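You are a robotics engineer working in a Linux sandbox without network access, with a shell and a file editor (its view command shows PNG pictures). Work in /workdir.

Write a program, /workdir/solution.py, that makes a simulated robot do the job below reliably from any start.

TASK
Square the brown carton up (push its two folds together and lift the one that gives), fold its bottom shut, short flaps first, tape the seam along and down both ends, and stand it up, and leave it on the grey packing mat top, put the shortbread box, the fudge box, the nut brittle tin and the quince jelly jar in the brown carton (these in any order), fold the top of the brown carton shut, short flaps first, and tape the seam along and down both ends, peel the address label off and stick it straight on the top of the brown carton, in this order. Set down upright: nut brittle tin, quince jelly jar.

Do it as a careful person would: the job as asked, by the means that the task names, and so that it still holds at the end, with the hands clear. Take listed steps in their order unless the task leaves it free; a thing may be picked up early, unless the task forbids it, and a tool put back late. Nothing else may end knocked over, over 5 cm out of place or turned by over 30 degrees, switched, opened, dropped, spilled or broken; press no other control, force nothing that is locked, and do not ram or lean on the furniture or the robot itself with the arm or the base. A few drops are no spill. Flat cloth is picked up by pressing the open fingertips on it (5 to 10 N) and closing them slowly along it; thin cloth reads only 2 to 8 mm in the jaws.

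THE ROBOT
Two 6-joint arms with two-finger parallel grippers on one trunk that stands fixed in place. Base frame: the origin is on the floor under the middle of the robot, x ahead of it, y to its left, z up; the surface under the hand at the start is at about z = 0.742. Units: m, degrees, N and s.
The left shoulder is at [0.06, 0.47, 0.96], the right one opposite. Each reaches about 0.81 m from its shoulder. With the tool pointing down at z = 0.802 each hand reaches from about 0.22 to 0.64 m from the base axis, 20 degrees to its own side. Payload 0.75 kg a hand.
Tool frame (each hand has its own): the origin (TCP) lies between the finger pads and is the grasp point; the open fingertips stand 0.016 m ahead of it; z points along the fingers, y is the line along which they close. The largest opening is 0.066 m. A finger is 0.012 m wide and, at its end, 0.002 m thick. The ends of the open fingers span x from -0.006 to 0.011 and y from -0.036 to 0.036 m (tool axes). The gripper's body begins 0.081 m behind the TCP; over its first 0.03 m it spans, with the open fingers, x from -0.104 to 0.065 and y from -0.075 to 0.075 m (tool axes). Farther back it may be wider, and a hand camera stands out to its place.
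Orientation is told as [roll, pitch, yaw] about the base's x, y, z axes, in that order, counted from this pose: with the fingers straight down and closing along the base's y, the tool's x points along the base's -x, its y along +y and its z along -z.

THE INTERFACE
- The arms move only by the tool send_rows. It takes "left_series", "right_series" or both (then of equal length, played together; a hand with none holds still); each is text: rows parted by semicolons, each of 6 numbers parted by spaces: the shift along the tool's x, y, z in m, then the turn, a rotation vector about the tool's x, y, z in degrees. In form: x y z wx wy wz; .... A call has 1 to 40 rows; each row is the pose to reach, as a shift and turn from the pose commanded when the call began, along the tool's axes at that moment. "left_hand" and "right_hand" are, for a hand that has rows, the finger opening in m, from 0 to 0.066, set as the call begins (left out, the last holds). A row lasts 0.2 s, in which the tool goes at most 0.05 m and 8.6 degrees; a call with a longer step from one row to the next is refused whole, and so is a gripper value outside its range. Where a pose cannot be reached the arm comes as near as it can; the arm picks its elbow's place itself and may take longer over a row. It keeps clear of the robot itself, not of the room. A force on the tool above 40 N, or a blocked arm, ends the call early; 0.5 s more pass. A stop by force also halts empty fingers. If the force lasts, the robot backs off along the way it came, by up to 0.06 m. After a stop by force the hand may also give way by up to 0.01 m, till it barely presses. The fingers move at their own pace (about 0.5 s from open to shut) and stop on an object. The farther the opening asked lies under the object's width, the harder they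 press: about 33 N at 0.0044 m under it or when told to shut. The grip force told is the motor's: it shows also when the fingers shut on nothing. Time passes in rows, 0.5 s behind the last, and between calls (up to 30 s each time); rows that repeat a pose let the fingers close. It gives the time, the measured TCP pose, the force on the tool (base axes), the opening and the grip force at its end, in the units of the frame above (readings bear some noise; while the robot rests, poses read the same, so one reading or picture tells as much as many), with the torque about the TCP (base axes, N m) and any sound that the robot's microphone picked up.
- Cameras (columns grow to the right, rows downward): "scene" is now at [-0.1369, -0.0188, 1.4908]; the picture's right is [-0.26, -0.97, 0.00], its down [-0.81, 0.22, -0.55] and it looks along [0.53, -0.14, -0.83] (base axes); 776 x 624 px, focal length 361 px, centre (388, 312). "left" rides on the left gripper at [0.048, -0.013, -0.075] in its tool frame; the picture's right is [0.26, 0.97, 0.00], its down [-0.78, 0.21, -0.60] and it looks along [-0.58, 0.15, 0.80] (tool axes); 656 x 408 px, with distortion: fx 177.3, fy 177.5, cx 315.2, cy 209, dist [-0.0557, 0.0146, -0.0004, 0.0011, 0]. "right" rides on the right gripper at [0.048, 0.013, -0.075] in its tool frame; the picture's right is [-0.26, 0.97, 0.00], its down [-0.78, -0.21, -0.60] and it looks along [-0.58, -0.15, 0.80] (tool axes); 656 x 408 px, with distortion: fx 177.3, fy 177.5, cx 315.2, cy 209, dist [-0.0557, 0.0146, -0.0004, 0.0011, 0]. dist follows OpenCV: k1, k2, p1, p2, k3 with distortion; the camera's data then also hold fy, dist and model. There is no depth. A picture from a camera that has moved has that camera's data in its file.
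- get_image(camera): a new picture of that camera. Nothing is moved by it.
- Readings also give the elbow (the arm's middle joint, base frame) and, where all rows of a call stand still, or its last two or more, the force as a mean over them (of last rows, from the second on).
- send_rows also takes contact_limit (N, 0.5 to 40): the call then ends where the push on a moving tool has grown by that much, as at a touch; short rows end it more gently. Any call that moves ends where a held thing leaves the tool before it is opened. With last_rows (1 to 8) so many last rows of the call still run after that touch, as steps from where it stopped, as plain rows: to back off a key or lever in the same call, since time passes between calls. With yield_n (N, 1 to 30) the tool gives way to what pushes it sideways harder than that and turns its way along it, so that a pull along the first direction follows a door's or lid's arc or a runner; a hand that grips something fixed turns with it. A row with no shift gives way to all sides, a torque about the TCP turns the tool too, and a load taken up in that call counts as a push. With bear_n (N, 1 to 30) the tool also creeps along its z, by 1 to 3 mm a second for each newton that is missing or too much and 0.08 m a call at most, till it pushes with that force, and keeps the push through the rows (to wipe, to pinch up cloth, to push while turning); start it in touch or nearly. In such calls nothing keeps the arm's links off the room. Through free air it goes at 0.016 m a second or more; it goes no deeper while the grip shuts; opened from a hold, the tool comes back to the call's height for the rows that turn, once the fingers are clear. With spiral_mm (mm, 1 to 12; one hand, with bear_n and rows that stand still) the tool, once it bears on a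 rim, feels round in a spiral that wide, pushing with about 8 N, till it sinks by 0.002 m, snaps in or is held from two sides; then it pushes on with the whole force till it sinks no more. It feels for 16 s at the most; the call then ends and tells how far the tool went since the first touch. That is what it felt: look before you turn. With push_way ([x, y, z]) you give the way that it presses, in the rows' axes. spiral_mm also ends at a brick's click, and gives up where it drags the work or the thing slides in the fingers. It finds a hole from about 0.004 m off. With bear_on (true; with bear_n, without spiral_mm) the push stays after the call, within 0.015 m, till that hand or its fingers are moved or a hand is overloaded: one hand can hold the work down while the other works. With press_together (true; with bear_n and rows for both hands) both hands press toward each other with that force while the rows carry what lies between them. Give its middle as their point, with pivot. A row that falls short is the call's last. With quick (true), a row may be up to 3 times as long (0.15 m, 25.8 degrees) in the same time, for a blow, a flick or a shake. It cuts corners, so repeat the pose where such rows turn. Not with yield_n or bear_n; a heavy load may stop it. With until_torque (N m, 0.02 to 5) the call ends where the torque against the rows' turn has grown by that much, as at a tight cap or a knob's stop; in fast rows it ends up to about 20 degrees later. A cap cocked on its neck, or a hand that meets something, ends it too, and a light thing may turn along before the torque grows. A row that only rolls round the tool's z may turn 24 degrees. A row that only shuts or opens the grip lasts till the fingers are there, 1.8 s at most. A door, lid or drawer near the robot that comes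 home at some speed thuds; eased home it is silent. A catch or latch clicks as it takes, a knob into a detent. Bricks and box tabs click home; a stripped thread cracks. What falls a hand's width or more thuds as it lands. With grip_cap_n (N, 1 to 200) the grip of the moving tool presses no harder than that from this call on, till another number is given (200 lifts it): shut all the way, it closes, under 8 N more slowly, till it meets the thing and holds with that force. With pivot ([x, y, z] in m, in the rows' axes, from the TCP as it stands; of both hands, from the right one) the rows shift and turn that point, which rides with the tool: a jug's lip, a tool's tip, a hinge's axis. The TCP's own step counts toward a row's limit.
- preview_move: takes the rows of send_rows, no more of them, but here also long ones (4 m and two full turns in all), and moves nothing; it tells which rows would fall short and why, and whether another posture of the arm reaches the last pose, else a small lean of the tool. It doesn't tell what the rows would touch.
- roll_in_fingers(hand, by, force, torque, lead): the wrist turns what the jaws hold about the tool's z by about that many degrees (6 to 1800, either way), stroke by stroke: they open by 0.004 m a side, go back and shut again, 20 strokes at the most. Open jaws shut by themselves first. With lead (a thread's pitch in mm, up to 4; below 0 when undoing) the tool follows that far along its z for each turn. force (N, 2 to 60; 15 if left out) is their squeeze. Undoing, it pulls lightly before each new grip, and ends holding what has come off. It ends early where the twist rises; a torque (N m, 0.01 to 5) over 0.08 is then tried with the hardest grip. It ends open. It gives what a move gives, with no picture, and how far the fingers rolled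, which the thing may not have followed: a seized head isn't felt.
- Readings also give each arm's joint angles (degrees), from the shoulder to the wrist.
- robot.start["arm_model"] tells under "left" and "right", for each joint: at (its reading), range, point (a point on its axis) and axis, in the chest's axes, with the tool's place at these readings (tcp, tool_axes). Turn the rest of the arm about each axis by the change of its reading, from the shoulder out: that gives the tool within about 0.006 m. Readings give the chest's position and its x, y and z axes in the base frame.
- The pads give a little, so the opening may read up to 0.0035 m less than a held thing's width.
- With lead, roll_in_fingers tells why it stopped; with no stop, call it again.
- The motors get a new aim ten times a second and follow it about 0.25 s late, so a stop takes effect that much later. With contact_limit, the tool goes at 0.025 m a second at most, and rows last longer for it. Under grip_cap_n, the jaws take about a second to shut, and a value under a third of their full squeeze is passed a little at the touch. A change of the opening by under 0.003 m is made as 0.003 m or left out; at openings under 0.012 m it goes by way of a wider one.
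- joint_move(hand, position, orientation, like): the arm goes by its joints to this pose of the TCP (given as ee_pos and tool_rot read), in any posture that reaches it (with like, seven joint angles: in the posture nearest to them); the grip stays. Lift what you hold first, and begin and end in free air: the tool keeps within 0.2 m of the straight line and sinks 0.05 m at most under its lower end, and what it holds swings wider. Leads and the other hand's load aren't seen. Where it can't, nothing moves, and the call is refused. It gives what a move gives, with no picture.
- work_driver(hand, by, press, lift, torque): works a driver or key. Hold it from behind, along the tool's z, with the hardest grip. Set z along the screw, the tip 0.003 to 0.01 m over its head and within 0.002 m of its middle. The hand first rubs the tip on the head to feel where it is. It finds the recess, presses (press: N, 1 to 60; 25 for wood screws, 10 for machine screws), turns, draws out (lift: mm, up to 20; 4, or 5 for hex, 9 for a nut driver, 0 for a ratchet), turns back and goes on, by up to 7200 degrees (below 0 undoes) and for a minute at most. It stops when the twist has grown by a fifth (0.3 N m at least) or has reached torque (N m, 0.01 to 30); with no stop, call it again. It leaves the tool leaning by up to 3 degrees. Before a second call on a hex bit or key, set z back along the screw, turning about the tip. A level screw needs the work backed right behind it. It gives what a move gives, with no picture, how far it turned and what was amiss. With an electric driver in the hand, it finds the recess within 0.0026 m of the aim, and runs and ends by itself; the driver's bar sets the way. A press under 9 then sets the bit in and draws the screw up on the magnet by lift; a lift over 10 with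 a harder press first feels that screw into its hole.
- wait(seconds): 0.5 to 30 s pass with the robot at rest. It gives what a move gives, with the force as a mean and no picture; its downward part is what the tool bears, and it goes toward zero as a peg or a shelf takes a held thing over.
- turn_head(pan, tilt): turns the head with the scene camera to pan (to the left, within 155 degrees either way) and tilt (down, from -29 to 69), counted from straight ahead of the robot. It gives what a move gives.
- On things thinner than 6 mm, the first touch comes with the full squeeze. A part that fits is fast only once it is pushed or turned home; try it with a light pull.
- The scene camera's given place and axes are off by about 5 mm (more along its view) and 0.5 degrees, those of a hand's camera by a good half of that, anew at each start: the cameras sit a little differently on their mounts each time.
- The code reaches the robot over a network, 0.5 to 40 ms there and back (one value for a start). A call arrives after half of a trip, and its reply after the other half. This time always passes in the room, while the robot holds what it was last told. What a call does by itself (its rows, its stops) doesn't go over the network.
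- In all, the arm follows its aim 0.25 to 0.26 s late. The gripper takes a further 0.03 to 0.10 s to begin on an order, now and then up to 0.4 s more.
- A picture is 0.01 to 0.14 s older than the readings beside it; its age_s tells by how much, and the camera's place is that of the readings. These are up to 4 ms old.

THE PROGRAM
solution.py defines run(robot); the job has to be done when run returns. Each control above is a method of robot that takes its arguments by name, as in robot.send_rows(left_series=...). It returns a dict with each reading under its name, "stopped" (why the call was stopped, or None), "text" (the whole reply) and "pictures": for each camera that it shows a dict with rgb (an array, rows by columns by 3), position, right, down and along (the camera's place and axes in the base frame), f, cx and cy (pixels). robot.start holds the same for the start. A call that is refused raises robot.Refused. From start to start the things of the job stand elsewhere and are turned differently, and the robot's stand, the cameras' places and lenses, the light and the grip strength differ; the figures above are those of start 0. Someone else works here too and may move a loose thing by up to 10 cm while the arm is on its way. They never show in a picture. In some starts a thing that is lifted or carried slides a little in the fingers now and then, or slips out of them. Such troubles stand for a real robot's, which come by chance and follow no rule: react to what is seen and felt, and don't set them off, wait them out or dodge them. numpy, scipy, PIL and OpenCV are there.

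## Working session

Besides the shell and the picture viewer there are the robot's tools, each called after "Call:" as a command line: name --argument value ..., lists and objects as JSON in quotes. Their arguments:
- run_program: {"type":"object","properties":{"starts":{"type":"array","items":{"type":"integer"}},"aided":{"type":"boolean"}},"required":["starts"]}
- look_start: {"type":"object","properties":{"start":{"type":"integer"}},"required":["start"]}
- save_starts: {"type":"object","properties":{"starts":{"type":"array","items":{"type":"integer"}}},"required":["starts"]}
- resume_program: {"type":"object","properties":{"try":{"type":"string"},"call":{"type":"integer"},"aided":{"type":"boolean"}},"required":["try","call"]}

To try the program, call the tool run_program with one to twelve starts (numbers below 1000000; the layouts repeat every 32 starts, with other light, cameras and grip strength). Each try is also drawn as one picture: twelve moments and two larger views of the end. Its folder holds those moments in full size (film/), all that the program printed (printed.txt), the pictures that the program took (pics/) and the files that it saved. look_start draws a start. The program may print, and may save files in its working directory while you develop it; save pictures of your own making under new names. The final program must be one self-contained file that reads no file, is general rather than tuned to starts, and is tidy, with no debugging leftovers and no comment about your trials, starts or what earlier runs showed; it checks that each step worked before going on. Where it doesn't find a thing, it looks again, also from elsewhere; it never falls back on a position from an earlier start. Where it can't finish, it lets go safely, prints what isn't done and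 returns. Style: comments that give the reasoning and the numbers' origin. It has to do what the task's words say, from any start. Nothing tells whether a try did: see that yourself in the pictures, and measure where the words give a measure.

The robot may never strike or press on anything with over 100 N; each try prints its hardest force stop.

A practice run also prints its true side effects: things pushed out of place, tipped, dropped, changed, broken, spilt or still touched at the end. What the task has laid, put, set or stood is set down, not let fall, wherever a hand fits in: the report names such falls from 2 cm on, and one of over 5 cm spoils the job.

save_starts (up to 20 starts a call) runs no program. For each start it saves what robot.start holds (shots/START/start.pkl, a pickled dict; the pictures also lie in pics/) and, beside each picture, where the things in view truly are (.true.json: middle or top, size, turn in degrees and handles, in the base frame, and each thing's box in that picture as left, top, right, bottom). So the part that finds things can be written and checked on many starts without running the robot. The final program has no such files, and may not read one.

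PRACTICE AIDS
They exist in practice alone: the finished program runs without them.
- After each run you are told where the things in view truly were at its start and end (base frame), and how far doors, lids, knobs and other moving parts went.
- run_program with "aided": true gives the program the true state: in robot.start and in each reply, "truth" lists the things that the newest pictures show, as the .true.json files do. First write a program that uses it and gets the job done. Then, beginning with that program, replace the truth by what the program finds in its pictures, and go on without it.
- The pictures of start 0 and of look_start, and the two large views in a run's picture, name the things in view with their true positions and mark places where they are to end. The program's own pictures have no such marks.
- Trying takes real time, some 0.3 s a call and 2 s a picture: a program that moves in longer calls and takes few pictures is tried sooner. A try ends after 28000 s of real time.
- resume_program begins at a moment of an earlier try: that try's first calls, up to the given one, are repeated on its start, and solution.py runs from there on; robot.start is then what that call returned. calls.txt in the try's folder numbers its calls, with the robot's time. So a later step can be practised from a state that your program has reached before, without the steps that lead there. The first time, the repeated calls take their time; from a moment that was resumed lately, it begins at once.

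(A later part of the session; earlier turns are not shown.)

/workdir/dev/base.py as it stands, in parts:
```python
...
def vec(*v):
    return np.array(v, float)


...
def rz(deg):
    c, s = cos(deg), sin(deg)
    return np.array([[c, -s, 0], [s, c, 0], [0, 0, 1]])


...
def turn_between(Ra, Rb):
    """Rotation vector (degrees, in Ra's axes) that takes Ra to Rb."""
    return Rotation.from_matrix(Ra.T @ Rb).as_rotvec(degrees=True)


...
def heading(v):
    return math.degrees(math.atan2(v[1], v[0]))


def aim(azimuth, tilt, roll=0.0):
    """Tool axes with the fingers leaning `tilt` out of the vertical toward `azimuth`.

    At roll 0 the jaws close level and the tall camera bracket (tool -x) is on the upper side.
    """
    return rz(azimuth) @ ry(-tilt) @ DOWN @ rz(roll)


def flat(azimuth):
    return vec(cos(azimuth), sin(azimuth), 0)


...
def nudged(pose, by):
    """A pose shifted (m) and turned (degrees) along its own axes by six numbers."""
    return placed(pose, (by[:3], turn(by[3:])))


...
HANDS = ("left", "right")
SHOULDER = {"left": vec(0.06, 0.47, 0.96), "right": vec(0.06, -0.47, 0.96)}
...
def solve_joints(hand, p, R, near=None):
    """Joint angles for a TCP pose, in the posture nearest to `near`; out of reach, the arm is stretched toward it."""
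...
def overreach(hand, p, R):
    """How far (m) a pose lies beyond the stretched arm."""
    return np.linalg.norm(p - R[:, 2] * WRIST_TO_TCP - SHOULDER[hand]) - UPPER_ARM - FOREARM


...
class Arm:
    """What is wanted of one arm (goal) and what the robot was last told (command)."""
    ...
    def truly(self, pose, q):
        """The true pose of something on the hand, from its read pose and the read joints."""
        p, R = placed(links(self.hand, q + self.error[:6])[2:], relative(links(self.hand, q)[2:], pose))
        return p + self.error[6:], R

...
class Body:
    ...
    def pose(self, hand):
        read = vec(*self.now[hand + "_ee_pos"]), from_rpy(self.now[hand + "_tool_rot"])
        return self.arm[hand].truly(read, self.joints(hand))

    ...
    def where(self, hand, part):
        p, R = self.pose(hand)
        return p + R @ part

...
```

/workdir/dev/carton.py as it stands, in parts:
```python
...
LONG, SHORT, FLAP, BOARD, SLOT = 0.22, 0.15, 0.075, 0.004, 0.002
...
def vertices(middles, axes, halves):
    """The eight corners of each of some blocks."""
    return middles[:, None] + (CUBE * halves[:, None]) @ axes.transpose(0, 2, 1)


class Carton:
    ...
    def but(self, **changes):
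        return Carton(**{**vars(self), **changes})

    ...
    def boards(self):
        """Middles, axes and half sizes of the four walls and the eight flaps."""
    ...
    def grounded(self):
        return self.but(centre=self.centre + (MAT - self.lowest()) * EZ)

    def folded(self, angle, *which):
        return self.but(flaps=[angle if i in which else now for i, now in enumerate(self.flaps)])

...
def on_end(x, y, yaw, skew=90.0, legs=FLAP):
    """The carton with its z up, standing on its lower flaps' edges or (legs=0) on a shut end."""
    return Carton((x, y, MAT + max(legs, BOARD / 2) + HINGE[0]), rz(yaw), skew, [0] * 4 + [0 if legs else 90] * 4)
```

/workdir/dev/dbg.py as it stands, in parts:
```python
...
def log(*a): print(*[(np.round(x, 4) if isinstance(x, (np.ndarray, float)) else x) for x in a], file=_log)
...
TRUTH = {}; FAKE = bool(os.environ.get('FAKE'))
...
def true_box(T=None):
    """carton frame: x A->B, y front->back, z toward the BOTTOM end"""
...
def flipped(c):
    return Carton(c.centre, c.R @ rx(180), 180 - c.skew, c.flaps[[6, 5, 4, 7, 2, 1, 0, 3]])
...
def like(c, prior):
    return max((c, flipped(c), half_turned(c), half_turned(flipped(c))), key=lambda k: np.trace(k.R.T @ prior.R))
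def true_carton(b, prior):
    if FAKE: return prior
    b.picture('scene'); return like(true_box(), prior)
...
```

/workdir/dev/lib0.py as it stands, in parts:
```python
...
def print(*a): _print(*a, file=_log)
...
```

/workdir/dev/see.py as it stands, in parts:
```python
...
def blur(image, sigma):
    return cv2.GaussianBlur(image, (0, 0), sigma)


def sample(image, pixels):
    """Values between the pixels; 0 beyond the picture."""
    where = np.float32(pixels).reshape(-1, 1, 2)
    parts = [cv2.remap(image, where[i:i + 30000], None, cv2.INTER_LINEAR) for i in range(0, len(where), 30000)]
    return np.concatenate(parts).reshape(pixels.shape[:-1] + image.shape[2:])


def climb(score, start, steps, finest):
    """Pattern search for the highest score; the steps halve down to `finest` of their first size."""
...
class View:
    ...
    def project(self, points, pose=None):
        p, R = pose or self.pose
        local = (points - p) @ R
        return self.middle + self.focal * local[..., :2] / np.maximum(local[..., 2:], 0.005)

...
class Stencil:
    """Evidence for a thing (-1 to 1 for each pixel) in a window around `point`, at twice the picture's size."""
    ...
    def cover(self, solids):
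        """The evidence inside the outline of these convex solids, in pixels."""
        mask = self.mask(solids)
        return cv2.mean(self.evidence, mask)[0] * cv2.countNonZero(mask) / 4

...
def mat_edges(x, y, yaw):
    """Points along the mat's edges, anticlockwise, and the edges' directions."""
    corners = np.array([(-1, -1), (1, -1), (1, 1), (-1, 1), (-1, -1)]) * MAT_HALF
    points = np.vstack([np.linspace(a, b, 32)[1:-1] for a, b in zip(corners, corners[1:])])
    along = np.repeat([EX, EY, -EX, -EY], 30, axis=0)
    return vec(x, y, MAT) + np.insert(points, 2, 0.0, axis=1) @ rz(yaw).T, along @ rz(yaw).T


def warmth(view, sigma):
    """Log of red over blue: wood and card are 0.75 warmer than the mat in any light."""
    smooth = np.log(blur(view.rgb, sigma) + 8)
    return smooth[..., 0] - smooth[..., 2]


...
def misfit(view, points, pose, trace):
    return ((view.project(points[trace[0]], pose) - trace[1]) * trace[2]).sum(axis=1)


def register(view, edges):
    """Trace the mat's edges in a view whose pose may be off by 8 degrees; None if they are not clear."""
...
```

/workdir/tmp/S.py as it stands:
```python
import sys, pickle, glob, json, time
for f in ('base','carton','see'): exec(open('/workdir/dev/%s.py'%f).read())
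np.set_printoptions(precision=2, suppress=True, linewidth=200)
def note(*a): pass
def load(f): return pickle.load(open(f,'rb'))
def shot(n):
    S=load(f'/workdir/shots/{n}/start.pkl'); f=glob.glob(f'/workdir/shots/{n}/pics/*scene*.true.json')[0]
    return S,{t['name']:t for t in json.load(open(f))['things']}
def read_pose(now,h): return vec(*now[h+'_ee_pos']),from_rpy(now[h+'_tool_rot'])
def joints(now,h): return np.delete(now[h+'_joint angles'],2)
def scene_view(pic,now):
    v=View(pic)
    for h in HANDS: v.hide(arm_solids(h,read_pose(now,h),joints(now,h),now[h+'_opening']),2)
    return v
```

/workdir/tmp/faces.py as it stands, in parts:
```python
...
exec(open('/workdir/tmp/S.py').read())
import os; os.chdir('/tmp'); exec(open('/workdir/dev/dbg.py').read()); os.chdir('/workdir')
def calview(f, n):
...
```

```bash
cd /workdir && ls runs/*/*.pkl | grep -v -E 'state|mark_|cal|traces|/[gh][0-9][0-9]|hover|_l.pkl' | awk -F/ '{a[$2]=a[$2]" "$3} END{for(k in a) print k, a[k]}' | sort | sed 's/.pkl//g' | cut -c1-150 | tail -48; du -sh runs; df -h . | tail -1; ls runs/055_start4 runs/055_start4/pics | head -40 | tr '\n' ' '
```

```text
018_start67  s60
019_start35  s105 s2 s60
019_start67  s60
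020_start35  end s150
024_start4  E
026_start4  G
027_start4  E over
029_start4  E over
030_start4  cr
031_start26  hang
031_start4  hang
032_start26  first first_r k10 k6 k7 k8 last_r level level_r q-15 q-35 q-78 q40 q90
032_start4  first first_r k10 k6 k7 k8 last_r level level_r q-15 q-35 q-78 q40 q90
033_start4  G held t0 t0l u0 u1 u2 u3 u4 u5 u6 u7
034_start4  a0 a0l a1 a1l a2 a2l
035_start4  G held t0 u11 u14 u2 u8
036_start4  done far off v1 v10 v5
038_start4  a b c done far off
039_start4  off
040_start4  off
042_start4  I1
043_start10  left00 left01 left02 left03 left04 left05 left06 left07 left08 left09 left10 left11 left12 left13 left14 left15 left16 left17 left18 left
043_start36  left00 left01 left02 left03 left04 left05 left06 left07 left08 left09 left10 left11 left12 left13 left14 left15 left16 left17 left18 left
043_start4  left00 left01 left02 left03 left04 left05 left06 left07 left08 left09 left10 left11 left12 left13 left14 left15 left16 left17 left18 left1
046_start4  I1
047_start4  I1
048_start4  I1
055_start4  I1 I2 J1
056_start4  J2
059_start4  K over
060_start4  wedged
061_start4  L3 M ready ready_r
063_start4  M far
064_start4  M far s01 s02 s03 s04 s05 s06 s07 s08 s09 s10 s11 s12 s13 s14 s15 s16 s17 s18 s19 s20 s21 s22 s23 s24 s25 s26 s27 s28 s29
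065_start4  astride before grip hang20 hang70 peel0 peel1 peel2 peel3 peel4 peel5 peel6 peel7
066_start4  away back dab-30 dab0 dab30 end lay0 lay1 lay2 lay3 lay4 open over
067_start1  scene scene2
067_start10  scene scene2
067_start12  scene scene2
067_start14  scene scene2
067_start16  scene scene2
067_start23  scene scene2
067_start29  scene scene2
067_start31  scene scene2
067_start34  scene scene2
067_start37  scene scene2
067_start7  scene scene2
067_start8  scene scene2
2.1G	runs
/dev/vda        252G  4.0G   78G   5% /
runs/055_start4: I1.pkl I1.png I2.pkl I2.png J1.pkl J1.png calls.txt film film.png log.txt mark_I1.pkl mark_I2.pkl mark_S.pkl pics printed.txt solution.py state.pkl  runs/055_start4/pics: 401_scene.json 401_scene.png 402_scene.json 402_scene.png 412_scene.json 412_scene.png 428_scene.json 428_scene.png 429_scene.json 429_scene.png 439_scene.json 439_scene.png 440_scene.json 440_scene.png 457_scene.json 457_scene.png 458_scene.json 458_scene.png 
```

```bash
cd /workdir && cat tmp/tile.py; python3 tmp/tile.py 3 2 runs/035_start4/G.png@300,170,560,400 runs/055_start4/I1.png@300,170,560,400 runs/055_start4/I2.png@300,170,560,400 runs/056_start4/J2.png@300,170,560,400 runs/059_start4/K.png@300,170,560,400 runs/067_start7/scene.png@300,170,560,400
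```

```text
import sys,cv2,numpy as np
# usage: tile.py cols scale files...
cols=int(sys.argv[1]); sc=float(sys.argv[2]); ims=[]
for f in sys.argv[3:]:
    crop=None
    if '@' in f: f,c=f.split('@'); crop=list(map(int,c.split(',')))
    im=cv2.imread(f)
    if crop: im=im[crop[1]:crop[3],crop[0]:crop[2]]
    im=cv2.resize(im,None,fx=sc,fy=sc,interpolation=cv2.INTER_CUBIC if sc>1 else cv2.INTER_AREA)
    cv2.putText(im,f.split('/')[-1][:-4],(3,14),0,0.5,(0,255,255),1); ims.append(im)
H=max(i.shape[0] for i in ims); W=max(i.shape[1] for i in ims)
ims=[cv2.copyMakeBorder(i,0,H-i.shape[0],0,W-i.shape[1],0) for i in ims]
while len(ims)%cols: ims.append(np.zeros_like(ims[0]))
cv2.imwrite('/workdir/tmp/m.png',np.vstack([np.hstack(ims[i:i+cols]) for i in range(0,len(ims),cols)]))
```

View /workdir/tmp/m.png

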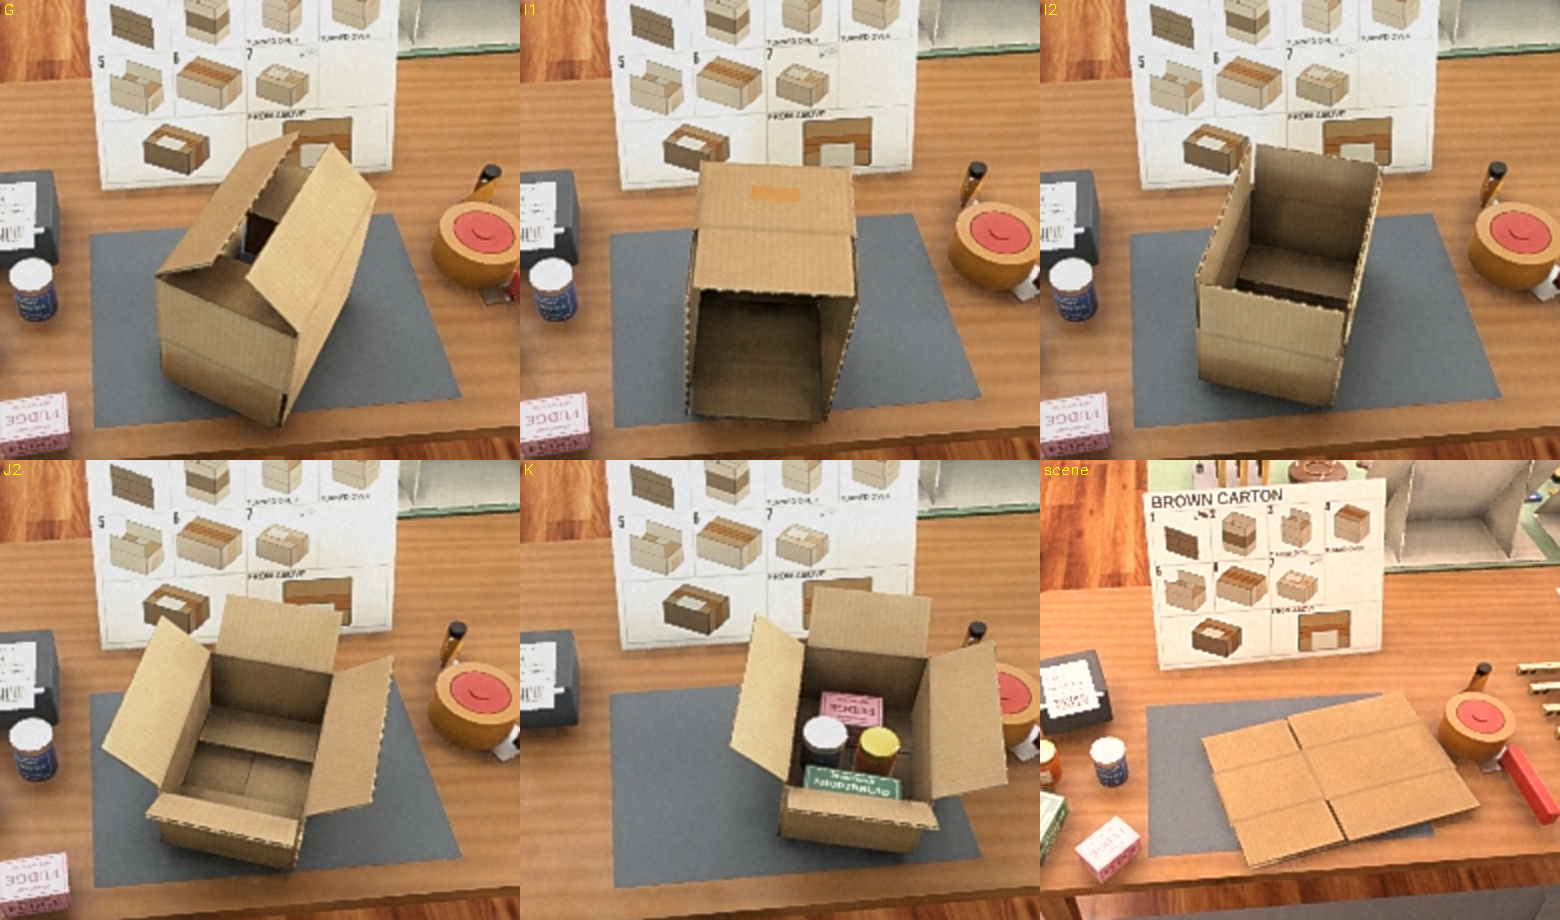

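```bash
cd /workdir && cat > tmp/c3.py <<'E'
exec(open('/workdir/tmp/S.py').read())
p,T,now=load('runs/067_start10/hover_left.pkl')
print(T['n'], {k:v for k,v in T['nut brittle tin'].items()})
print([k for k,v in T.items() if k!='n' and v['n']==T['n']])
# two calibrations of the same layout
A=load('runs/043_start10/cal.pkl'); B=load('runs/067_start10/cal.pkl')
print(A[0],B[0]); 
for h in HANDS:
    print(h, A[2][h][:6].round(2), B[2][h][:6].round(2))
    a,b=Arm(h),Arm(h); a.error=A[2][h][:9]; b.error=B[2][h][:9]; D=[]
    for x,y,z,t,r in product((.36,.5),(-.25,-.05),(.76,.9),(10,50),(0,90,180)):
        P=vec(x,y,z); R=aim(heading(P-SHOULDER[h]),t,r)
        if overreach(h,P,R)>0: continue
        q=solve_joints(h,P,R); D.append((a.truly((P,R),q)[0]-np.r_[A[0][:2],0])-(b.truly((P,R),q)[0]-np.r_[B[0][:2],0]))
    D=np.array(D)*1000; print(D.mean(0),D.std(0),np.abs(D).max(0))
E
python3 tmp/c3.py
```

```text
87 {'name': 'nut brittle tin', 'centre': [0.428, 0.003, 0.771], 'size': [0.051, 0.051, 0.062], 'yaw': 180.0, 'tilt': 0, 'foot_top_z': [0.74, 0.802], 'n': 87}
['grey packing mat top', 'shortbread box', 'brown carton inside', 'fudge box', 'nut brittle tin', 'quince jelly jar', 'address label', 'brown carton left wall', 'brown carton back wall', 'brown carton front bottom flap', 'brown carton left bottom flap', 'brown carton left top flap', 'brown carton back bottom flap', 'brown carton back top flap', 'label feeder', 'red tape gun']
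[ 0.41 -0.26  0.02] [ 0.41 -0.26  0.03]
left [-0.16  0.05  0.13  0.54  1.02  1.93] [-0.18  0.01  0.2   0.51  1.04  2.01]
[0.02 0.23 0.11] [0.04 0.03 0.06] [0.06 0.3  0.2 ]
right [-0.51 -0.14  0.29  1.35  0.47 -1.15] [-0.48  0.04  0.23  1.35  0.44 -1.15]
[ 0.29  0.1  -0.01] [0.17 0.13 0.22] [0.58 0.36 0.44]
```

```bash
cd /workdir && cat > dev/find.py <<'E'


# ---------------------------------------------------------------- finding things

# A block's twelve edges: the two axes whose faces meet there, the signs of these faces, the edge's own axis.
BLOCK_EDGES = np.array([(a, b, sa, sb, 3 - a - b) for a, b in ((0, 1), (0, 2), (1, 2)) for sa in (1, -1) for sb in (1, -1)])


def seen_edges(blocks, eye, ridges=False):
    """Points on the blocks' unhidden outlines, and the piece of edge that each stands for."""
    middles, axes, halves = blocks
    local = np.einsum("bi,bij->bj", eye - middles, axes)
    a, b, sa, sb, c = BLOCK_EDGES.T
    first, second = local[:, a] * sa > halves[:, a], local[:, b] * sb > halves[:, b]
    block, edge = np.nonzero((first | second if ridges else first ^ second) & (halves[:, c] > BOARD))
    arms = (axes * halves[:, None]).transpose(0, 2, 1)
    run = arms[block, c[edge]]
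    points = middles[block] + arms[block, a[edge]] * sa[edge, None] + arms[block, b[edge]] * sb[edge, None]
    points = (points[:, None] + np.linspace(-0.9, 0.9, 10)[:, None] * run[:, None]).reshape(-1, 3)
    rays = (points - eye) @ axes
    near, far = ((sign * np.sign(rays) * (halves[:, None] - 0.0002) - local[:, None]) / (rays + 1e-12) for sign in (-1, 1))
    seen = ~(near.max(axis=2) < np.minimum(far.min(axis=2), 1)).any(axis=0)
    return points[seen], np.repeat(run / 5, 10, axis=0)[seen]


class Edges:
    """Where the picture's colour steps, and in which direction: as a doubled angle, so that either sign counts."""

    def __init__(self, view):
        self.view = view
        r, g, b = np.moveaxis(np.log(blur(view.rgb, 0.6) + 20), 2, 0)
        # Card and wood differ more in hue than in brightness, and hue is grainier.
        dy, dx = np.gradient(np.array([g, blur(2.5 * (r - g), 0.7), blur(1.5 * (b - g), 0.7)]), axis=(1, 2))
        size = np.sqrt((dx ** 2 + dy ** 2).sum(axis=0))
        field = np.dstack([(dx ** 2 - dy ** 2).sum(axis=0), (2 * dx * dy).sum(axis=0)]) / ((size + 1e-6) * (size + G0))[..., None]
        # Taking off the local mean leaves nothing of the wood's grain.
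        self.fine, self.coarse = ((blur(field, sigma) - blur(field, 5)) * view.free[..., None] for sigma in (0.5, 1.8))

    def along(self, points, pieces, coarse=False):
        """The length (pixels) of these pieces of edge, weighted by how clearly each shows."""
        pixels = self.view.project(points)
        u, v = np.moveaxis(self.view.project(points + pieces) - pixels, -1, 0)
        field = sample(self.coarse if coarse else self.fine, pixels)
        return ((field[..., 0] * (v * v - u * u) - 2 * field[..., 1] * u * v) / (np.hypot(u, v) + 1e-6)).sum(axis=-1)


G0 = 0.06


def card_evidence(view, mat):
    """1 where something warm covers the mat, -1 on all that is grey or cool, 0 on what may be wood."""
    on_mat = np.zeros(view.free.shape, np.uint8)
    cv2.fillConvexPoly(on_mat, cv2.convexHull(np.int32(view.project(mat_edges(*mat)[0]).round())), 1)
    on_mat = cv2.erode(on_mat, np.ones((3, 3), np.uint8)) > 0
    warm = warmth(view, 0.7)
    evidence = ((warm - np.percentile(warm[on_mat & (view.free > 0)], 6) - 0.35) / 0.15).clip(-1, 1)
    return np.where(on_mat, evidence, np.minimum(evidence, 0))


def find_carton(view, mat, guesses, reach=0.13, turns=range(-30, 31, 6)):
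    """The carton that fits the view best, from guesses at how it stands and is folded; and its score."""
    edges, eye = Edges(view), view.pose[0]
    stencil = Stencil(view, card_evidence(view, mat), guesses[0].centre, 0.4)

    def score(carton, coarse=False):
        blocks = carton.boards()
        return edges.along(*seen_edges(blocks, eye), coarse) * (2.2 if coarse else 1) + AREA * stencil.cover(vertices(*blocks))

    def varied(carton, by):
        return carton.but(centre=carton.centre + (*by[:2], 0), R=rz(by[2]) @ carton.R, skew=abs(carton.skew + by[3]),
                          flaps=carton.flaps + (*by[4:], 0, 0, 0, 0)).grounded()

    def refined(carton, steps, finest, coarse):
        value, by = climb(lambda by: score(varied(carton, by), coarse), np.zeros(8), steps, finest)
        return value, varied(carton, by)

    grid = np.arange(-reach, reach + 0.001, 0.007)
    shifts = np.array([(x, y, 0) for x in grid for y in grid if math.hypot(x, y) <= reach])
    found = []
    for guess in guesses:
        peaks = []
        for turned in turns:
            points, pieces = seen_edges(varied(guess, vec(0, 0, turned, 0, 0, 0, 0, 0)).boards(), eye)
            scores = edges.along(points[::2] + shifts[:, None], pieces[::2], True)
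            for _ in range(3):
                best = shifts[scores.argmax()]
                peaks.append(varied(guess, vec(*best[:2], turned, 0, 0, 0, 0, 0)))
                scores[np.linalg.norm(shifts - best, axis=1) < 0.02] = -np.inf
        found += sorted(peaks, key=lambda peak: -score(peak, True))[:3]
    results = []
    for carton in found:
        upright = carton.R[2, 2] > 0.9
        carton = refined(carton, (0.004, 0.004, 2, 4, 0, 0, 0, 0), 0.5, True)[1]
        for i in range(4) if upright else ():
            carton = max((carton.folded(carton.flaps[i] + by, i) for by in range(-36, 37, 6)), key=lambda option: score(option, True))
        results.append(refined(carton, (0.004, 0.004, 2, 4, *[5 * upright] * 4), 0.5, True))
    carton = max(results, key=lambda result: result[0])[1]
    return refined(carton, (0.002, 0.002, 1, 2, *[3 * (carton.R[2, 2] > 0.9)] * 4), 0.2, False)[::-1]


AREA = 0.05
E
cat >> tmp/S.py <<'E'
exec(open('/workdir/dev/find.py').read())
_d=open('/workdir/dev/dbg.py').read(); exec(_d[_d.index("SIDES = "):_d.index("def true_carton")]); TRUTH={}
def mat_of(n): return vec(*shot(n%32)[1]['grey packing mat top']['top'][:2],0)
def true_view(pic,now,mat):
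    """scene view whose pose is fitted to the true mat"""
    v=scene_view(pic,now); tr=register(v,mat_edges(*mat))
    if tr is None: return v
    sp=vec(.005,.005,.008,.5,.5,.5)
    by=sp*least_squares(lambda u: np.r_[misfit(v,mat_edges(*mat)[0],nudged(v.told,u*sp),tr)/0.6,u],np.zeros(6)).x
    v.pose=nudged(v.told,by); return v
def draw(v,items,name,crop=(300,150,580,420),sc=3):
    im=cv2.resize(np.uint8(v.rgb[:,:,::-1].clip(0,255)),None,fx=sc,fy=sc,interpolation=cv2.INTER_CUBIC)
    for pts,col in items:
        for u in (v.project(pts)+0.5)*sc: cv2.circle(im,(int(u[0]),int(u[1])),1,col,-1)
    cv2.imwrite(name,im[crop[1]*sc:crop[3]*sc,crop[0]*sc:crop[2]*sc])
def cerr(c,t):
    t=like(t,c); return np.r_[(c.centre-t.centre)*1000, turn_between(t.R,c.R)@t.R[2], c.skew-t.skew, (c.flaps-t.flaps)[:4]]
E
cat > tmp/f1.py <<'E'
exec(open('/workdir/tmp/S.py').read())
np.set_printoptions(precision=1)
rng=np.random.default_rng(int(sys.argv[1]) if len(sys.argv)>1 else 0)
for a in sys.argv[2:]: exec(a)
F='019_start35/s60 020_start35/end 024_start4/E 026_start4/G 029_start4/E 030_start4/cr 035_start4/G 035_start4/held 038_start4/done 042_start4/I1 047_start4/I1 055_start4/I1 055_start4/I2 055_start4/J1 056_start4/J2 059_start4/K 061_start4/L3 064_start4/M 066_start4/end'.split()+['067_start%d/scene'%n for n in (1,7,8,10,12,14,16,23,29,31,34,37)]
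for f in F:
    p,T,now=load('runs/%s.pkl'%f); n=int(f.split('/')[0].split('start')[1]); mat=mat_of(n); LAST[0]=None; t=true_box(T)
    v=true_view(p,now,mat); up=t.R[2,2]>.9
    if t.R[2,2]<-.9: t=flipped(t); up=True
    g=t.but(centre=t.centre+np.r_[rng.uniform(-.07,.07,2),0],R=rz(rng.uniform(-25,25))@t.R,skew=t.skew+rng.uniform(-8,8)*(t.skew>10),flaps=t.flaps+np.r_[rng.uniform(-15,15,4)*up,0,0,0,0]).grounded()
    t0=time.process_time(); c,s=find_carton(v,mat,[g]); e=cerr(c,t)
    print(f.ljust(20),'%.1fs %4.0f'%(time.process_time()-t0,s),e,'BAD'*int(np.abs(e[:2]).max()>5 or abs(e[3])>3))
    draw(v,[(seen_edges(c.boards(),v.pose[0])[0],(0,0,255))],'tmp/fit_%s.png'%f.replace('/','_'))
E
python3 tmp/f1.py
```

```text
019_start35/s60      0.7s  485 [ 5.7 -2.2 -1.1 -0.5 -1.7  0.   0.   0.   0. ] BAD
020_start35/end      0.7s  372 [ 3.1 -1.1 -0.3 -0.5  0.   0.   0.   0.   0. ] 
024_start4/E         1.2s  796 [ 2.3 -0.2 -0.9  0.2  0.3  0.3  0.7 -0.4  2.4] 
026_start4/G         1.4s  536 [  0.2   1.7  -0.8   0.1  -1.3   0.6 -15.5  -2.8   3.7] 
029_start4/E         1.2s  761 [ 2.9  0.5 -0.9 -0.2  1.  -0.4 -0.3  1.3  3. ] 
030_start4/cr        1.2s  758 [ 0.  -0.9 -0.9  0.7  0.9 -0.5 -0.3  1.3 -1.6] 
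035_start4/G         1.2s  785 [ 0.8 -1.4 -0.8 -0.1  2.3  5.3  1.  -2.4  0.3] 
035_start4/held      1.3s  517 [ 1.5 -1.  -0.8  1.  -1.2 -0.6  5.   5.7  7.4] 
038_start4/done      1.2s  354 [-46.7  43.6  -0.3 -46.   -2.   -3.8 -41.6 -25.1   2.3] BAD
042_start4/I1        1.2s  650 [ 2.7 -1.4 -0.7 -0.5  0.8  3.6  4.4  1.5 50.1] 
047_start4/I1        1.3s  798 [  0.6  -0.4  -0.6  -0.   -1.4  -2.6 -20.5   1.6  54.5] 
055_start4/I1        0.7s  686 [-1.9  0.1  1.   0.1 -0.5  0.   0.   0.   0. ] 
055_start4/I2        1.4s  626 [ 4.3  0.2 72.8  0.7 -1.3 15.1 -5.  -2.9 49.7] 
055_start4/J1        1.4s  448 [  6.3  -0.5  73.   -0.4   4.4  16.2  10.5  -2.6 -62.1] BAD
056_start4/J2        1.2s  680 [-48.3  18.7  72.8   0.1  -0.3 -18.9 -13.   10.2 -34.5] BAD
059_start4/K         1.1s  443 [-83.3  22.7  73.   -0.7   1.    9.5 -13.7  37.6  -9.7] BAD
061_start4/L3        1.2s  307 [-49.6   5.4  73.    3.8  -4.1   5.5  34.6 -10.3 -32.6] BAD
064_start4/M         0.6s  374 [81.5 49.2 -0.5 45.7 -0.5  0.   0.   0.   0. ] BAD
066_start4/end       0.6s  149 [-70.1  -1.1   1.  -18.8  -2.    0.    0.    0.    0. ] BAD
067_start1/scene     0.5s  672 [3.5 0.9 0.1 0.4 0.  0.  0.  0.  0. ] 
067_start7/scene     0.6s  567 [ 4.8 -0.8 -2.3  0.4 -2.   0.   0.   0.   0. ] 
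067_start8/scene     0.5s  960 [ 1.4 -0.   0.2  0.2  0.   0.   0.   0.   0. ] 
067_start10/scene    0.6s  939 [ 2.5 -1.3  0.2 -0.5  0.   0.   0.   0.   0. ] 
067_start12/scene    0.6s  543 [ 3.5 -1.1 -0.4 -0.5 -0.5  0.   0.   0.   0. ] Traceback (most recent call last):
  File "/workdir/tmp/f1.py", line 8, in <module>
    v=true_view(p,now,mat); up=t.R[2,2]>.9
                               ^^^
AttributeError: 'NoneType' object has no attribute 'R'
```

```bash
cd /workdir && python3 - <<'E'
s=open('tmp/f1.py').read()
s=s.replace("    v=true_view(p,now,mat); up=t.R[2,2]>.9\n","    if t is None: continue\n    v=true_view(p,now,mat); up=t.R[2,2]>.9\n")
s=s.replace("    g=t.but(","    if up and t.centre[2]<.82: t=t.folded(90,4,5,6,7)\n    if up and t.flaps[0]>70: t=t.folded(90,1,3)\n    if 'I1' in f and not up: t=t.folded(90,*([0,1,2,3] if t.R[0,2]>0 else [4,5,6,7]))\n    if 'I1' in f and up: t=t.folded(90,0,1,2,3)\n    if 'done' in f or '/M' in f or '066' in f: t=t.folded(90,0,1,2,3)\n    g=t.but(")
open('tmp/f1.py','w').write(s)
E
python3 tmp/f1.py | head -19; python3 tmp/tile.py 3 0.62 tmp/fit_019_start35_s60.png tmp/fit_038_start4_done.png tmp/fit_055_start4_J1.png tmp/fit_061_start4_L3.png tmp/fit_066_start4_end.png tmp/fit_067_start7_scene.png
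```

```text
019_start35/s60      0.7s  485 [ 5.7 -2.2 -1.1 -0.5 -1.7  0.   0.   0.   0. ] BAD
020_start35/end      0.7s  372 [ 3.1 -1.1 -0.3 -0.5  0.   0.   0.   0.   0. ] 
024_start4/E         1.2s  796 [ 2.3 -0.2 -0.9  0.2  0.3  0.3  0.7 -0.4  2.4] 
026_start4/G         1.2s  536 [  0.2   1.7  -0.8   0.1  -1.3   0.6 -15.5  -2.8   3.7] 
029_start4/E         1.2s  761 [ 2.9  0.5 -0.9 -0.2  1.  -0.4 -0.3  1.3  3. ] 
030_start4/cr        1.2s  758 [ 0.  -0.9 -0.9  0.7  0.9 -0.5 -0.3  1.3 -1.6] 
035_start4/G         1.0s  785 [ 0.8 -1.4 -0.8 -0.1  2.3  5.3  1.  -2.4  0.3] 
035_start4/held      1.2s  517 [ 1.5 -1.  -0.8  1.  -1.2 -0.4 19.5  5.7  5.2] 
038_start4/done      1.2s  408 [-62.7  91.1  -0.3  -0.8   0.   -1.5 -10.8  12.6  -6.7] BAD
042_start4/I1        1.2s  665 [ 4.2 -1.4 -0.7 -0.5  0.8  3.6 10.6  1.5 75.8] 
047_start4/I1        1.2s  825 [ 0.1 -0.4 -0.6 -0.  -1.9 -1.1 -6.7  2.8 89.5] 
055_start4/I1        0.7s  722 [-1.9  0.1  0.9  0.1 -0.5  0.   0.   0.   0. ] 
055_start4/I2        1.4s  652 [ 3.8  0.7 -0.1  0.7 -0.8  0.1 -0.5 -2.7  2.5] 
055_start4/J1        1.1s  545 [  1.3   1.   -0.    0.6   0.4  -0.    0.2  -2.6 -18.1] 
056_start4/J2        1.1s  920 [-0.3  0.2  0.2  0.1  0.2 13.9 -1.   1.7 11.5] 
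059_start4/K         1.0s  705 [ -1.8  -1.8   0.1  -0.7   1.   -2.2 -23.7   4.1  13.3] 
061_start4/L3        1.2s  416 [-0.1  0.4  0.5  0.6  0.9  0.   8.3  3.2 24.1] 
064_start4/M         0.5s  260 [-37.5  40.7  15.2  54.    6.    0.    0.    0.    0. ] BAD
066_start4/end       0.6s  196 [ -1.6 159.4  14.  -45.3   7.    0.    0.    0.    0. ] BAD
```

View /workdir/tmp/m.png

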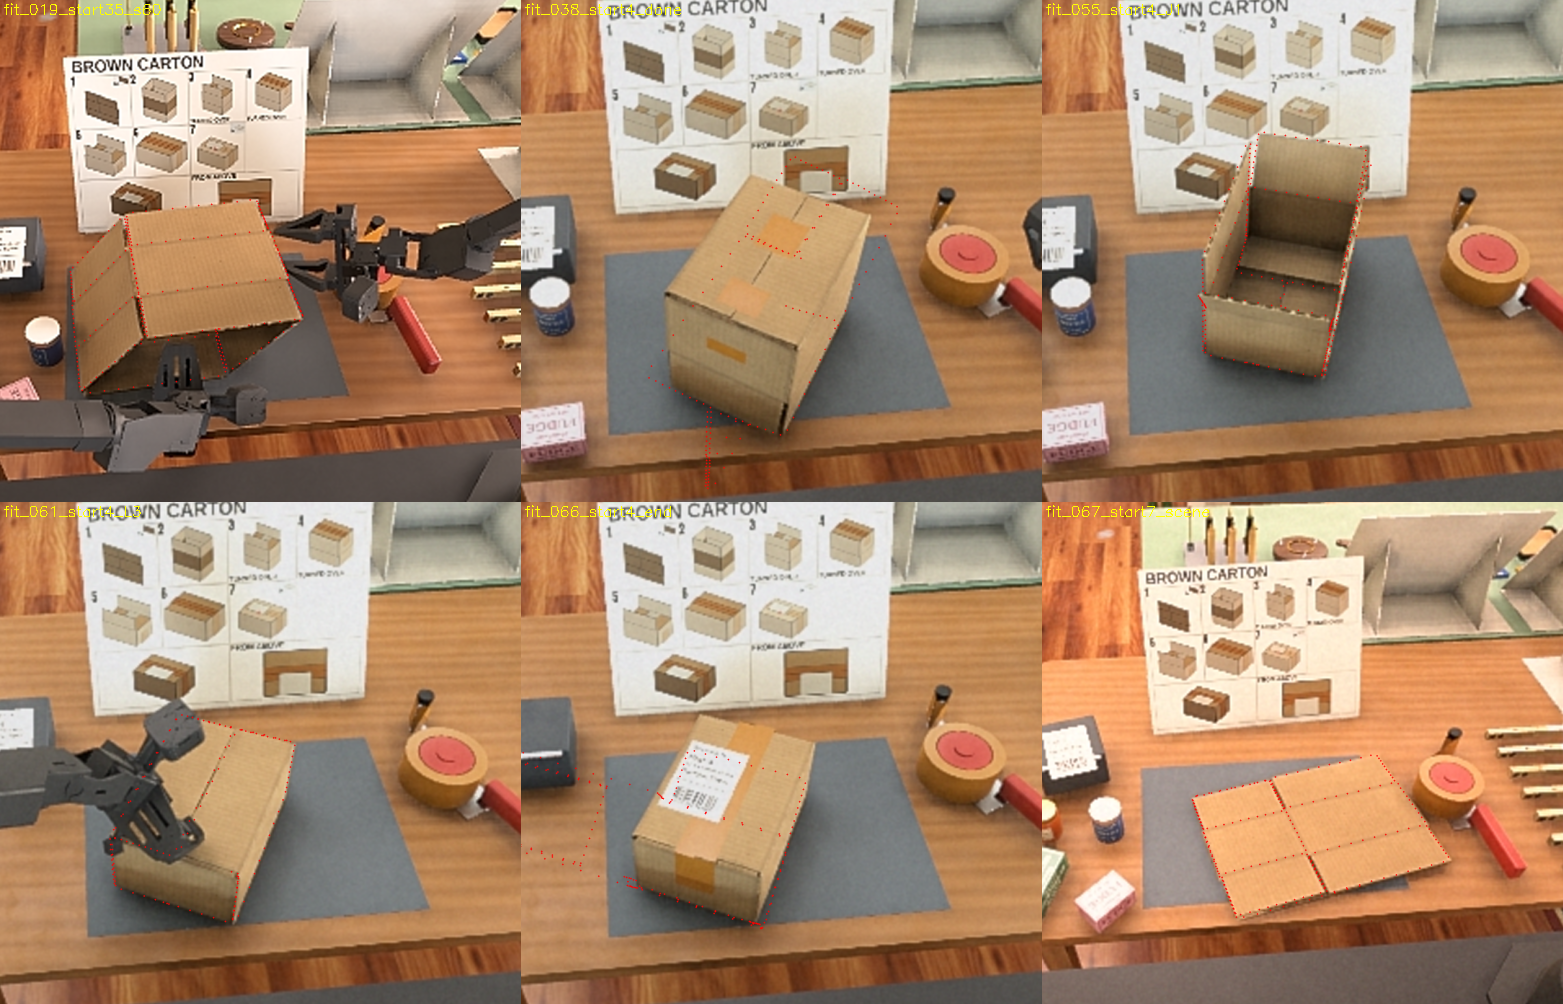

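```bash
cd /workdir && python3 - <<'E'
s=open('tmp/f1.py').read()
s=s.replace("    if t is None: continue\n","    if t is None: continue\n    if '/M' in f or '066' in f or 'done' in f: t=on_end(*T['brown carton'].get('centre')[:2],0,legs=0 if 'done' not in f else FLAP); w=T['brown carton']; t=t.but(R=rz(w['yaw']),centre=t.centre+0.077*flat(w['yaw']+90)).folded(90,0,1,2,3)\n")
s=s.replace("e=cerr(c,t)","e=cerr(c,t); s2=find_carton(v,mat,[t],0.007,[0])[1]").replace("%4.0f'%(time.process_time()-t0,s)","%4.0f %4.0f'%(time.process_time()-t0,s,s2)")
s=s.replace("print(f.ljust","(V or np.abs(e[:2]).max()>5 or abs(e[3])>3) and print(f.ljust").replace("for a in sys","V=0; E=[]\nfor a in sys").replace("    draw(","    E.append(e); draw(")
s+="E=np.array(E); ok=np.abs(E[:,:2]).max(1)<10; print('bad',(~ok).sum(),'mean',E[ok].mean(0),'sd',E[ok].std(0))\n"
open('tmp/f1.py','w').write(s)
E
(python3 tmp/f1.py 0 > tmp/o0 & python3 tmp/f1.py 1 > tmp/o1; wait; cat tmp/o0 tmp/o1)
```

```text
019_start35/s60      1.0s  485  484 [ 5.7 -2.2 -1.1 -0.5 -1.7  0.   0.   0.   0. ] BAD
064_start4/M         2.2s  575 -190 [ 68.  136.2   0.   -0.    3.9 -33.7  -5.7  33.7 -10.6] BAD
066_start4/end       2.2s  435 -192 [ 67.9 135.9   0.   -0.6   4.2   1.5  34.4   4.  -21.3] BAD
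bad 2 mean [ 1.9 -0.4 -0.3  0.1 -0.   0.8  0.   0.5 10.3] sd [ 1.8  0.9  0.6  0.4  1.   2.9  7.3  2.  25.5]
055_start4/I2        2.0s  651  652 [ 5.3  0.1 -0.1  0.8 -1.4  0.1 -3.6 -3.2  4. ] BAD
064_start4/M         2.1s  575 -190 [ 68.1 136.5   0.   -0.    2.   -1.4  -8.8  33.9 -11. ] BAD
066_start4/end       2.0s  437 -192 [ 68.8 135.9   0.   -0.2   2.3  -1.5  22.5   1.9  -4. ] BAD
bad 2 mean [ 2.1 -0.3 -0.4  0.1 -0.2  0.6  0.5  0.4  8.8] sd [ 1.8  1.   0.7  0.4  1.   2.7 11.2  1.9 25.8]
```

```bash
cd /workdir && sed -i 's/t.centre+0.077\*flat/t.centre-0.077*flat/' tmp/f1.py && (python3 tmp/f1.py 0 "_s=seen_edges; seen_edges=lambda b,e,r=0: _s(b,e,True)" > tmp/o0 & python3 tmp/f1.py 0 "G0=0.15; AREA=0.03" > tmp/o1; wait; cat tmp/o0 tmp/o1;  python3 tmp/f1.py 0 "AREA=0.15" > tmp/o0 & python3 tmp/f1.py 0 "G0=0.03" > tmp/o1; wait; cat tmp/o0 tmp/o1)
```

```text
038_start4/done      2.6s  597  -23 [ 75.3 111.6   0.  -10.8  10.1   7.7 -41.8  -8.9  51.6] BAD
bad 1 mean [ 1.3 -0.7 -0.4  0.1  0.  -0.6  0.7  2.   2.6] sd [ 2.1  1.   1.4  0.6  1.8  6.8 15.4  6.4 18.4]
038_start4/done      2.3s  367  -14 [ 81.8 117.1   0.   -8.3   7.1  11.5  17.9  -2.1  74.6] BAD
bad 1 mean [ 1.3 -0.4 -0.2  0.1  0.  -0.5  0.5  1.7  5.9] sd [ 1.7  0.8  0.7  0.5  1.4  6.9 11.9  6.4 16.2]
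019_start35/s60      1.0s 1009 1006 [ 5.7 -2.2 -1.1 -0.5 -1.7  0.   0.   0.   0. ] BAD
038_start4/done      2.3s 1472 -310 [ 87.8 127.1   0.   -0.   -0.9   1.   15.7   3.9  60.6] BAD
067_start12/scene    0.9s 1123 1124 [ 5.  -1.6 -2.4  0.  -2.   0.   0.   0.   0. ] BAD
bad 1 mean [ 1.1 -0.5 -0.3  0.1 -0.2 -2.9  0.7  1.9  5.7] sd [ 2.   0.9  0.9  0.5  1.4 11.5  9.7  6.2 23. ]
038_start4/done      2.5s  744  -21 [ 82.8 128.6   0.    1.   -1.4  -9.3  -5.8   2.4  79.1] BAD
067_start7/scene     0.9s  604  605 [ 5.3 -0.8 -2.3  0.4 -2.   0.   0.   0.   0. ] BAD
bad 1 mean [ 1.2 -0.5 -0.3  0.1  0.  -1.3 -0.2  1.5  3. ] sd [ 2.1  1.3  0.7  0.5  1.4  7.4 14.   6.1 19.3]
```

```bash
cd /workdir && sed -i 's/^G0 = 0.06/G0 = 0.1/; s/^AREA = 0.05/AREA = 0.06/' dev/find.py && python3 tmp/tile.py 3 1.25 $(for n in 1 7 8 10 14 16 23 29 37; do echo runs/067_start$n/scene.png@150,200,570,420; done)
```

```text
(no output)
```

View /workdir/tmp/m.png

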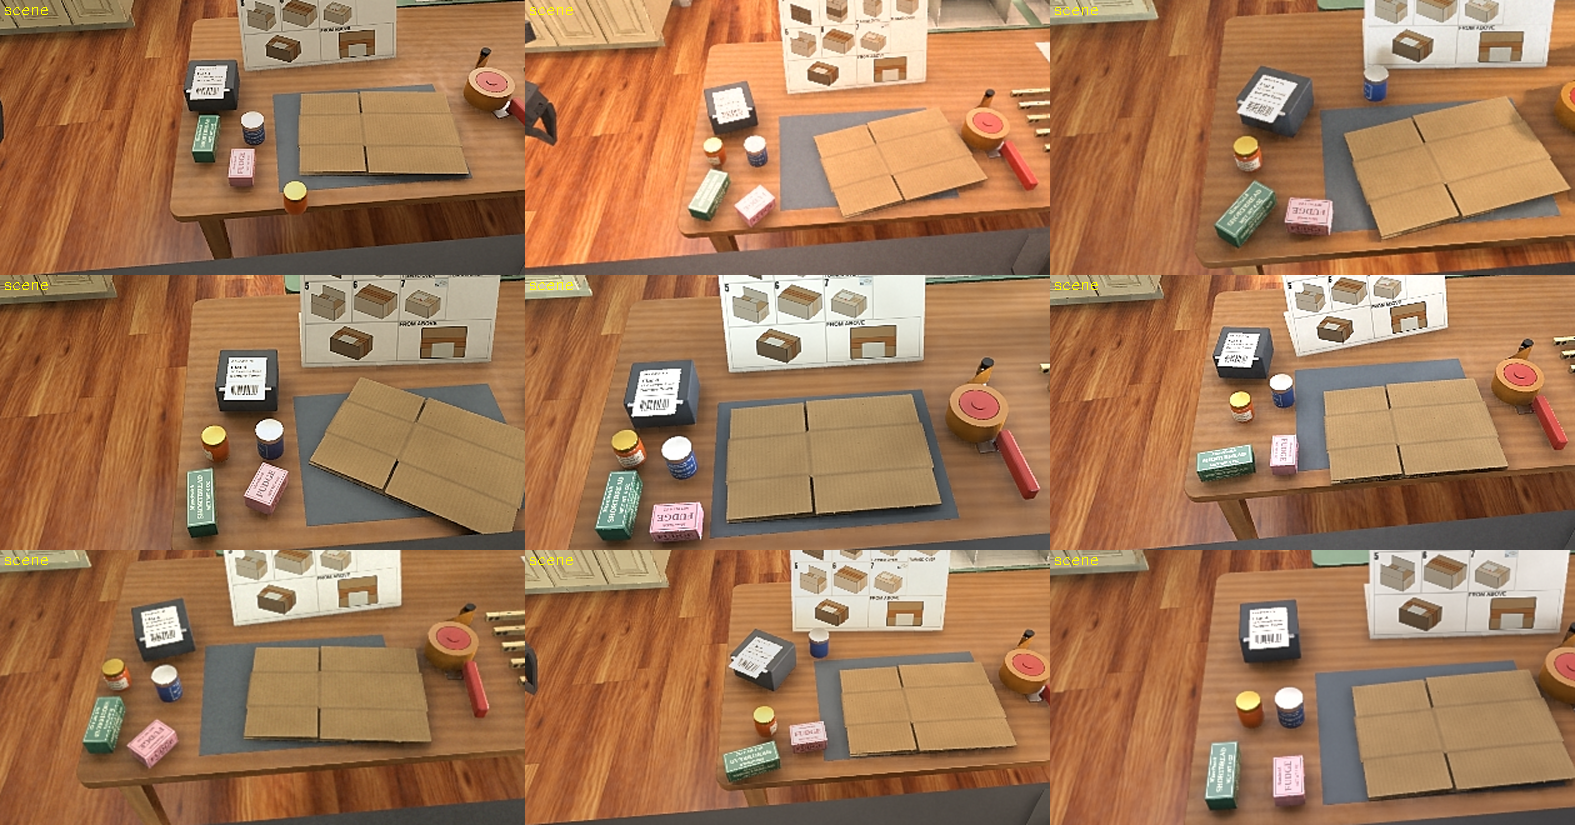

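```bash
cd /workdir && python3 tmp/tile.py 3 0.8 runs/067_start7/hover_left.png runs/067_start10/hover_left.png runs/067_start14/hover_right.png runs/064_start4/g02.png runs/064_start4/g14.png runs/064_start4/g26.png; python3 - <<'E'
exec(open('/workdir/tmp/S.py').read())
p,T,now=load('runs/067_start14/hover_right.pkl'); print(T['red tape gun']); p,T,now=load('runs/067_start10/hover_left.pkl'); print(T['label feeder'],T['address label'])
E
```

```text
{'name': 'red tape gun', 'centre': [0.429, -0.363, 0.769], 'size': [0.307, 0.125, 0.058], 'yaw': 5.0, 'tilt': 0, 'foot_top_z': [0.74, 0.798], 'handles': [[0.337, -0.388, 0.769]], 'n': 90}
{'name': 'label feeder', 'centre': [0.577, 0.04, 0.777], 'size': [0.12, 0.118, 0.075], 'yaw': -95.0, 'tilt': 0, 'foot_top_z': [0.74, 0.815], 'n': 87} {'name': 'address label', 'centre': [0.551, 0.042, 0.815], 'size': [0.076, 0.114, 0.0], 'yaw': -95.0, 'tilt': 0, 'foot_top_z': [0.814, 0.816], 'n': 87}
```

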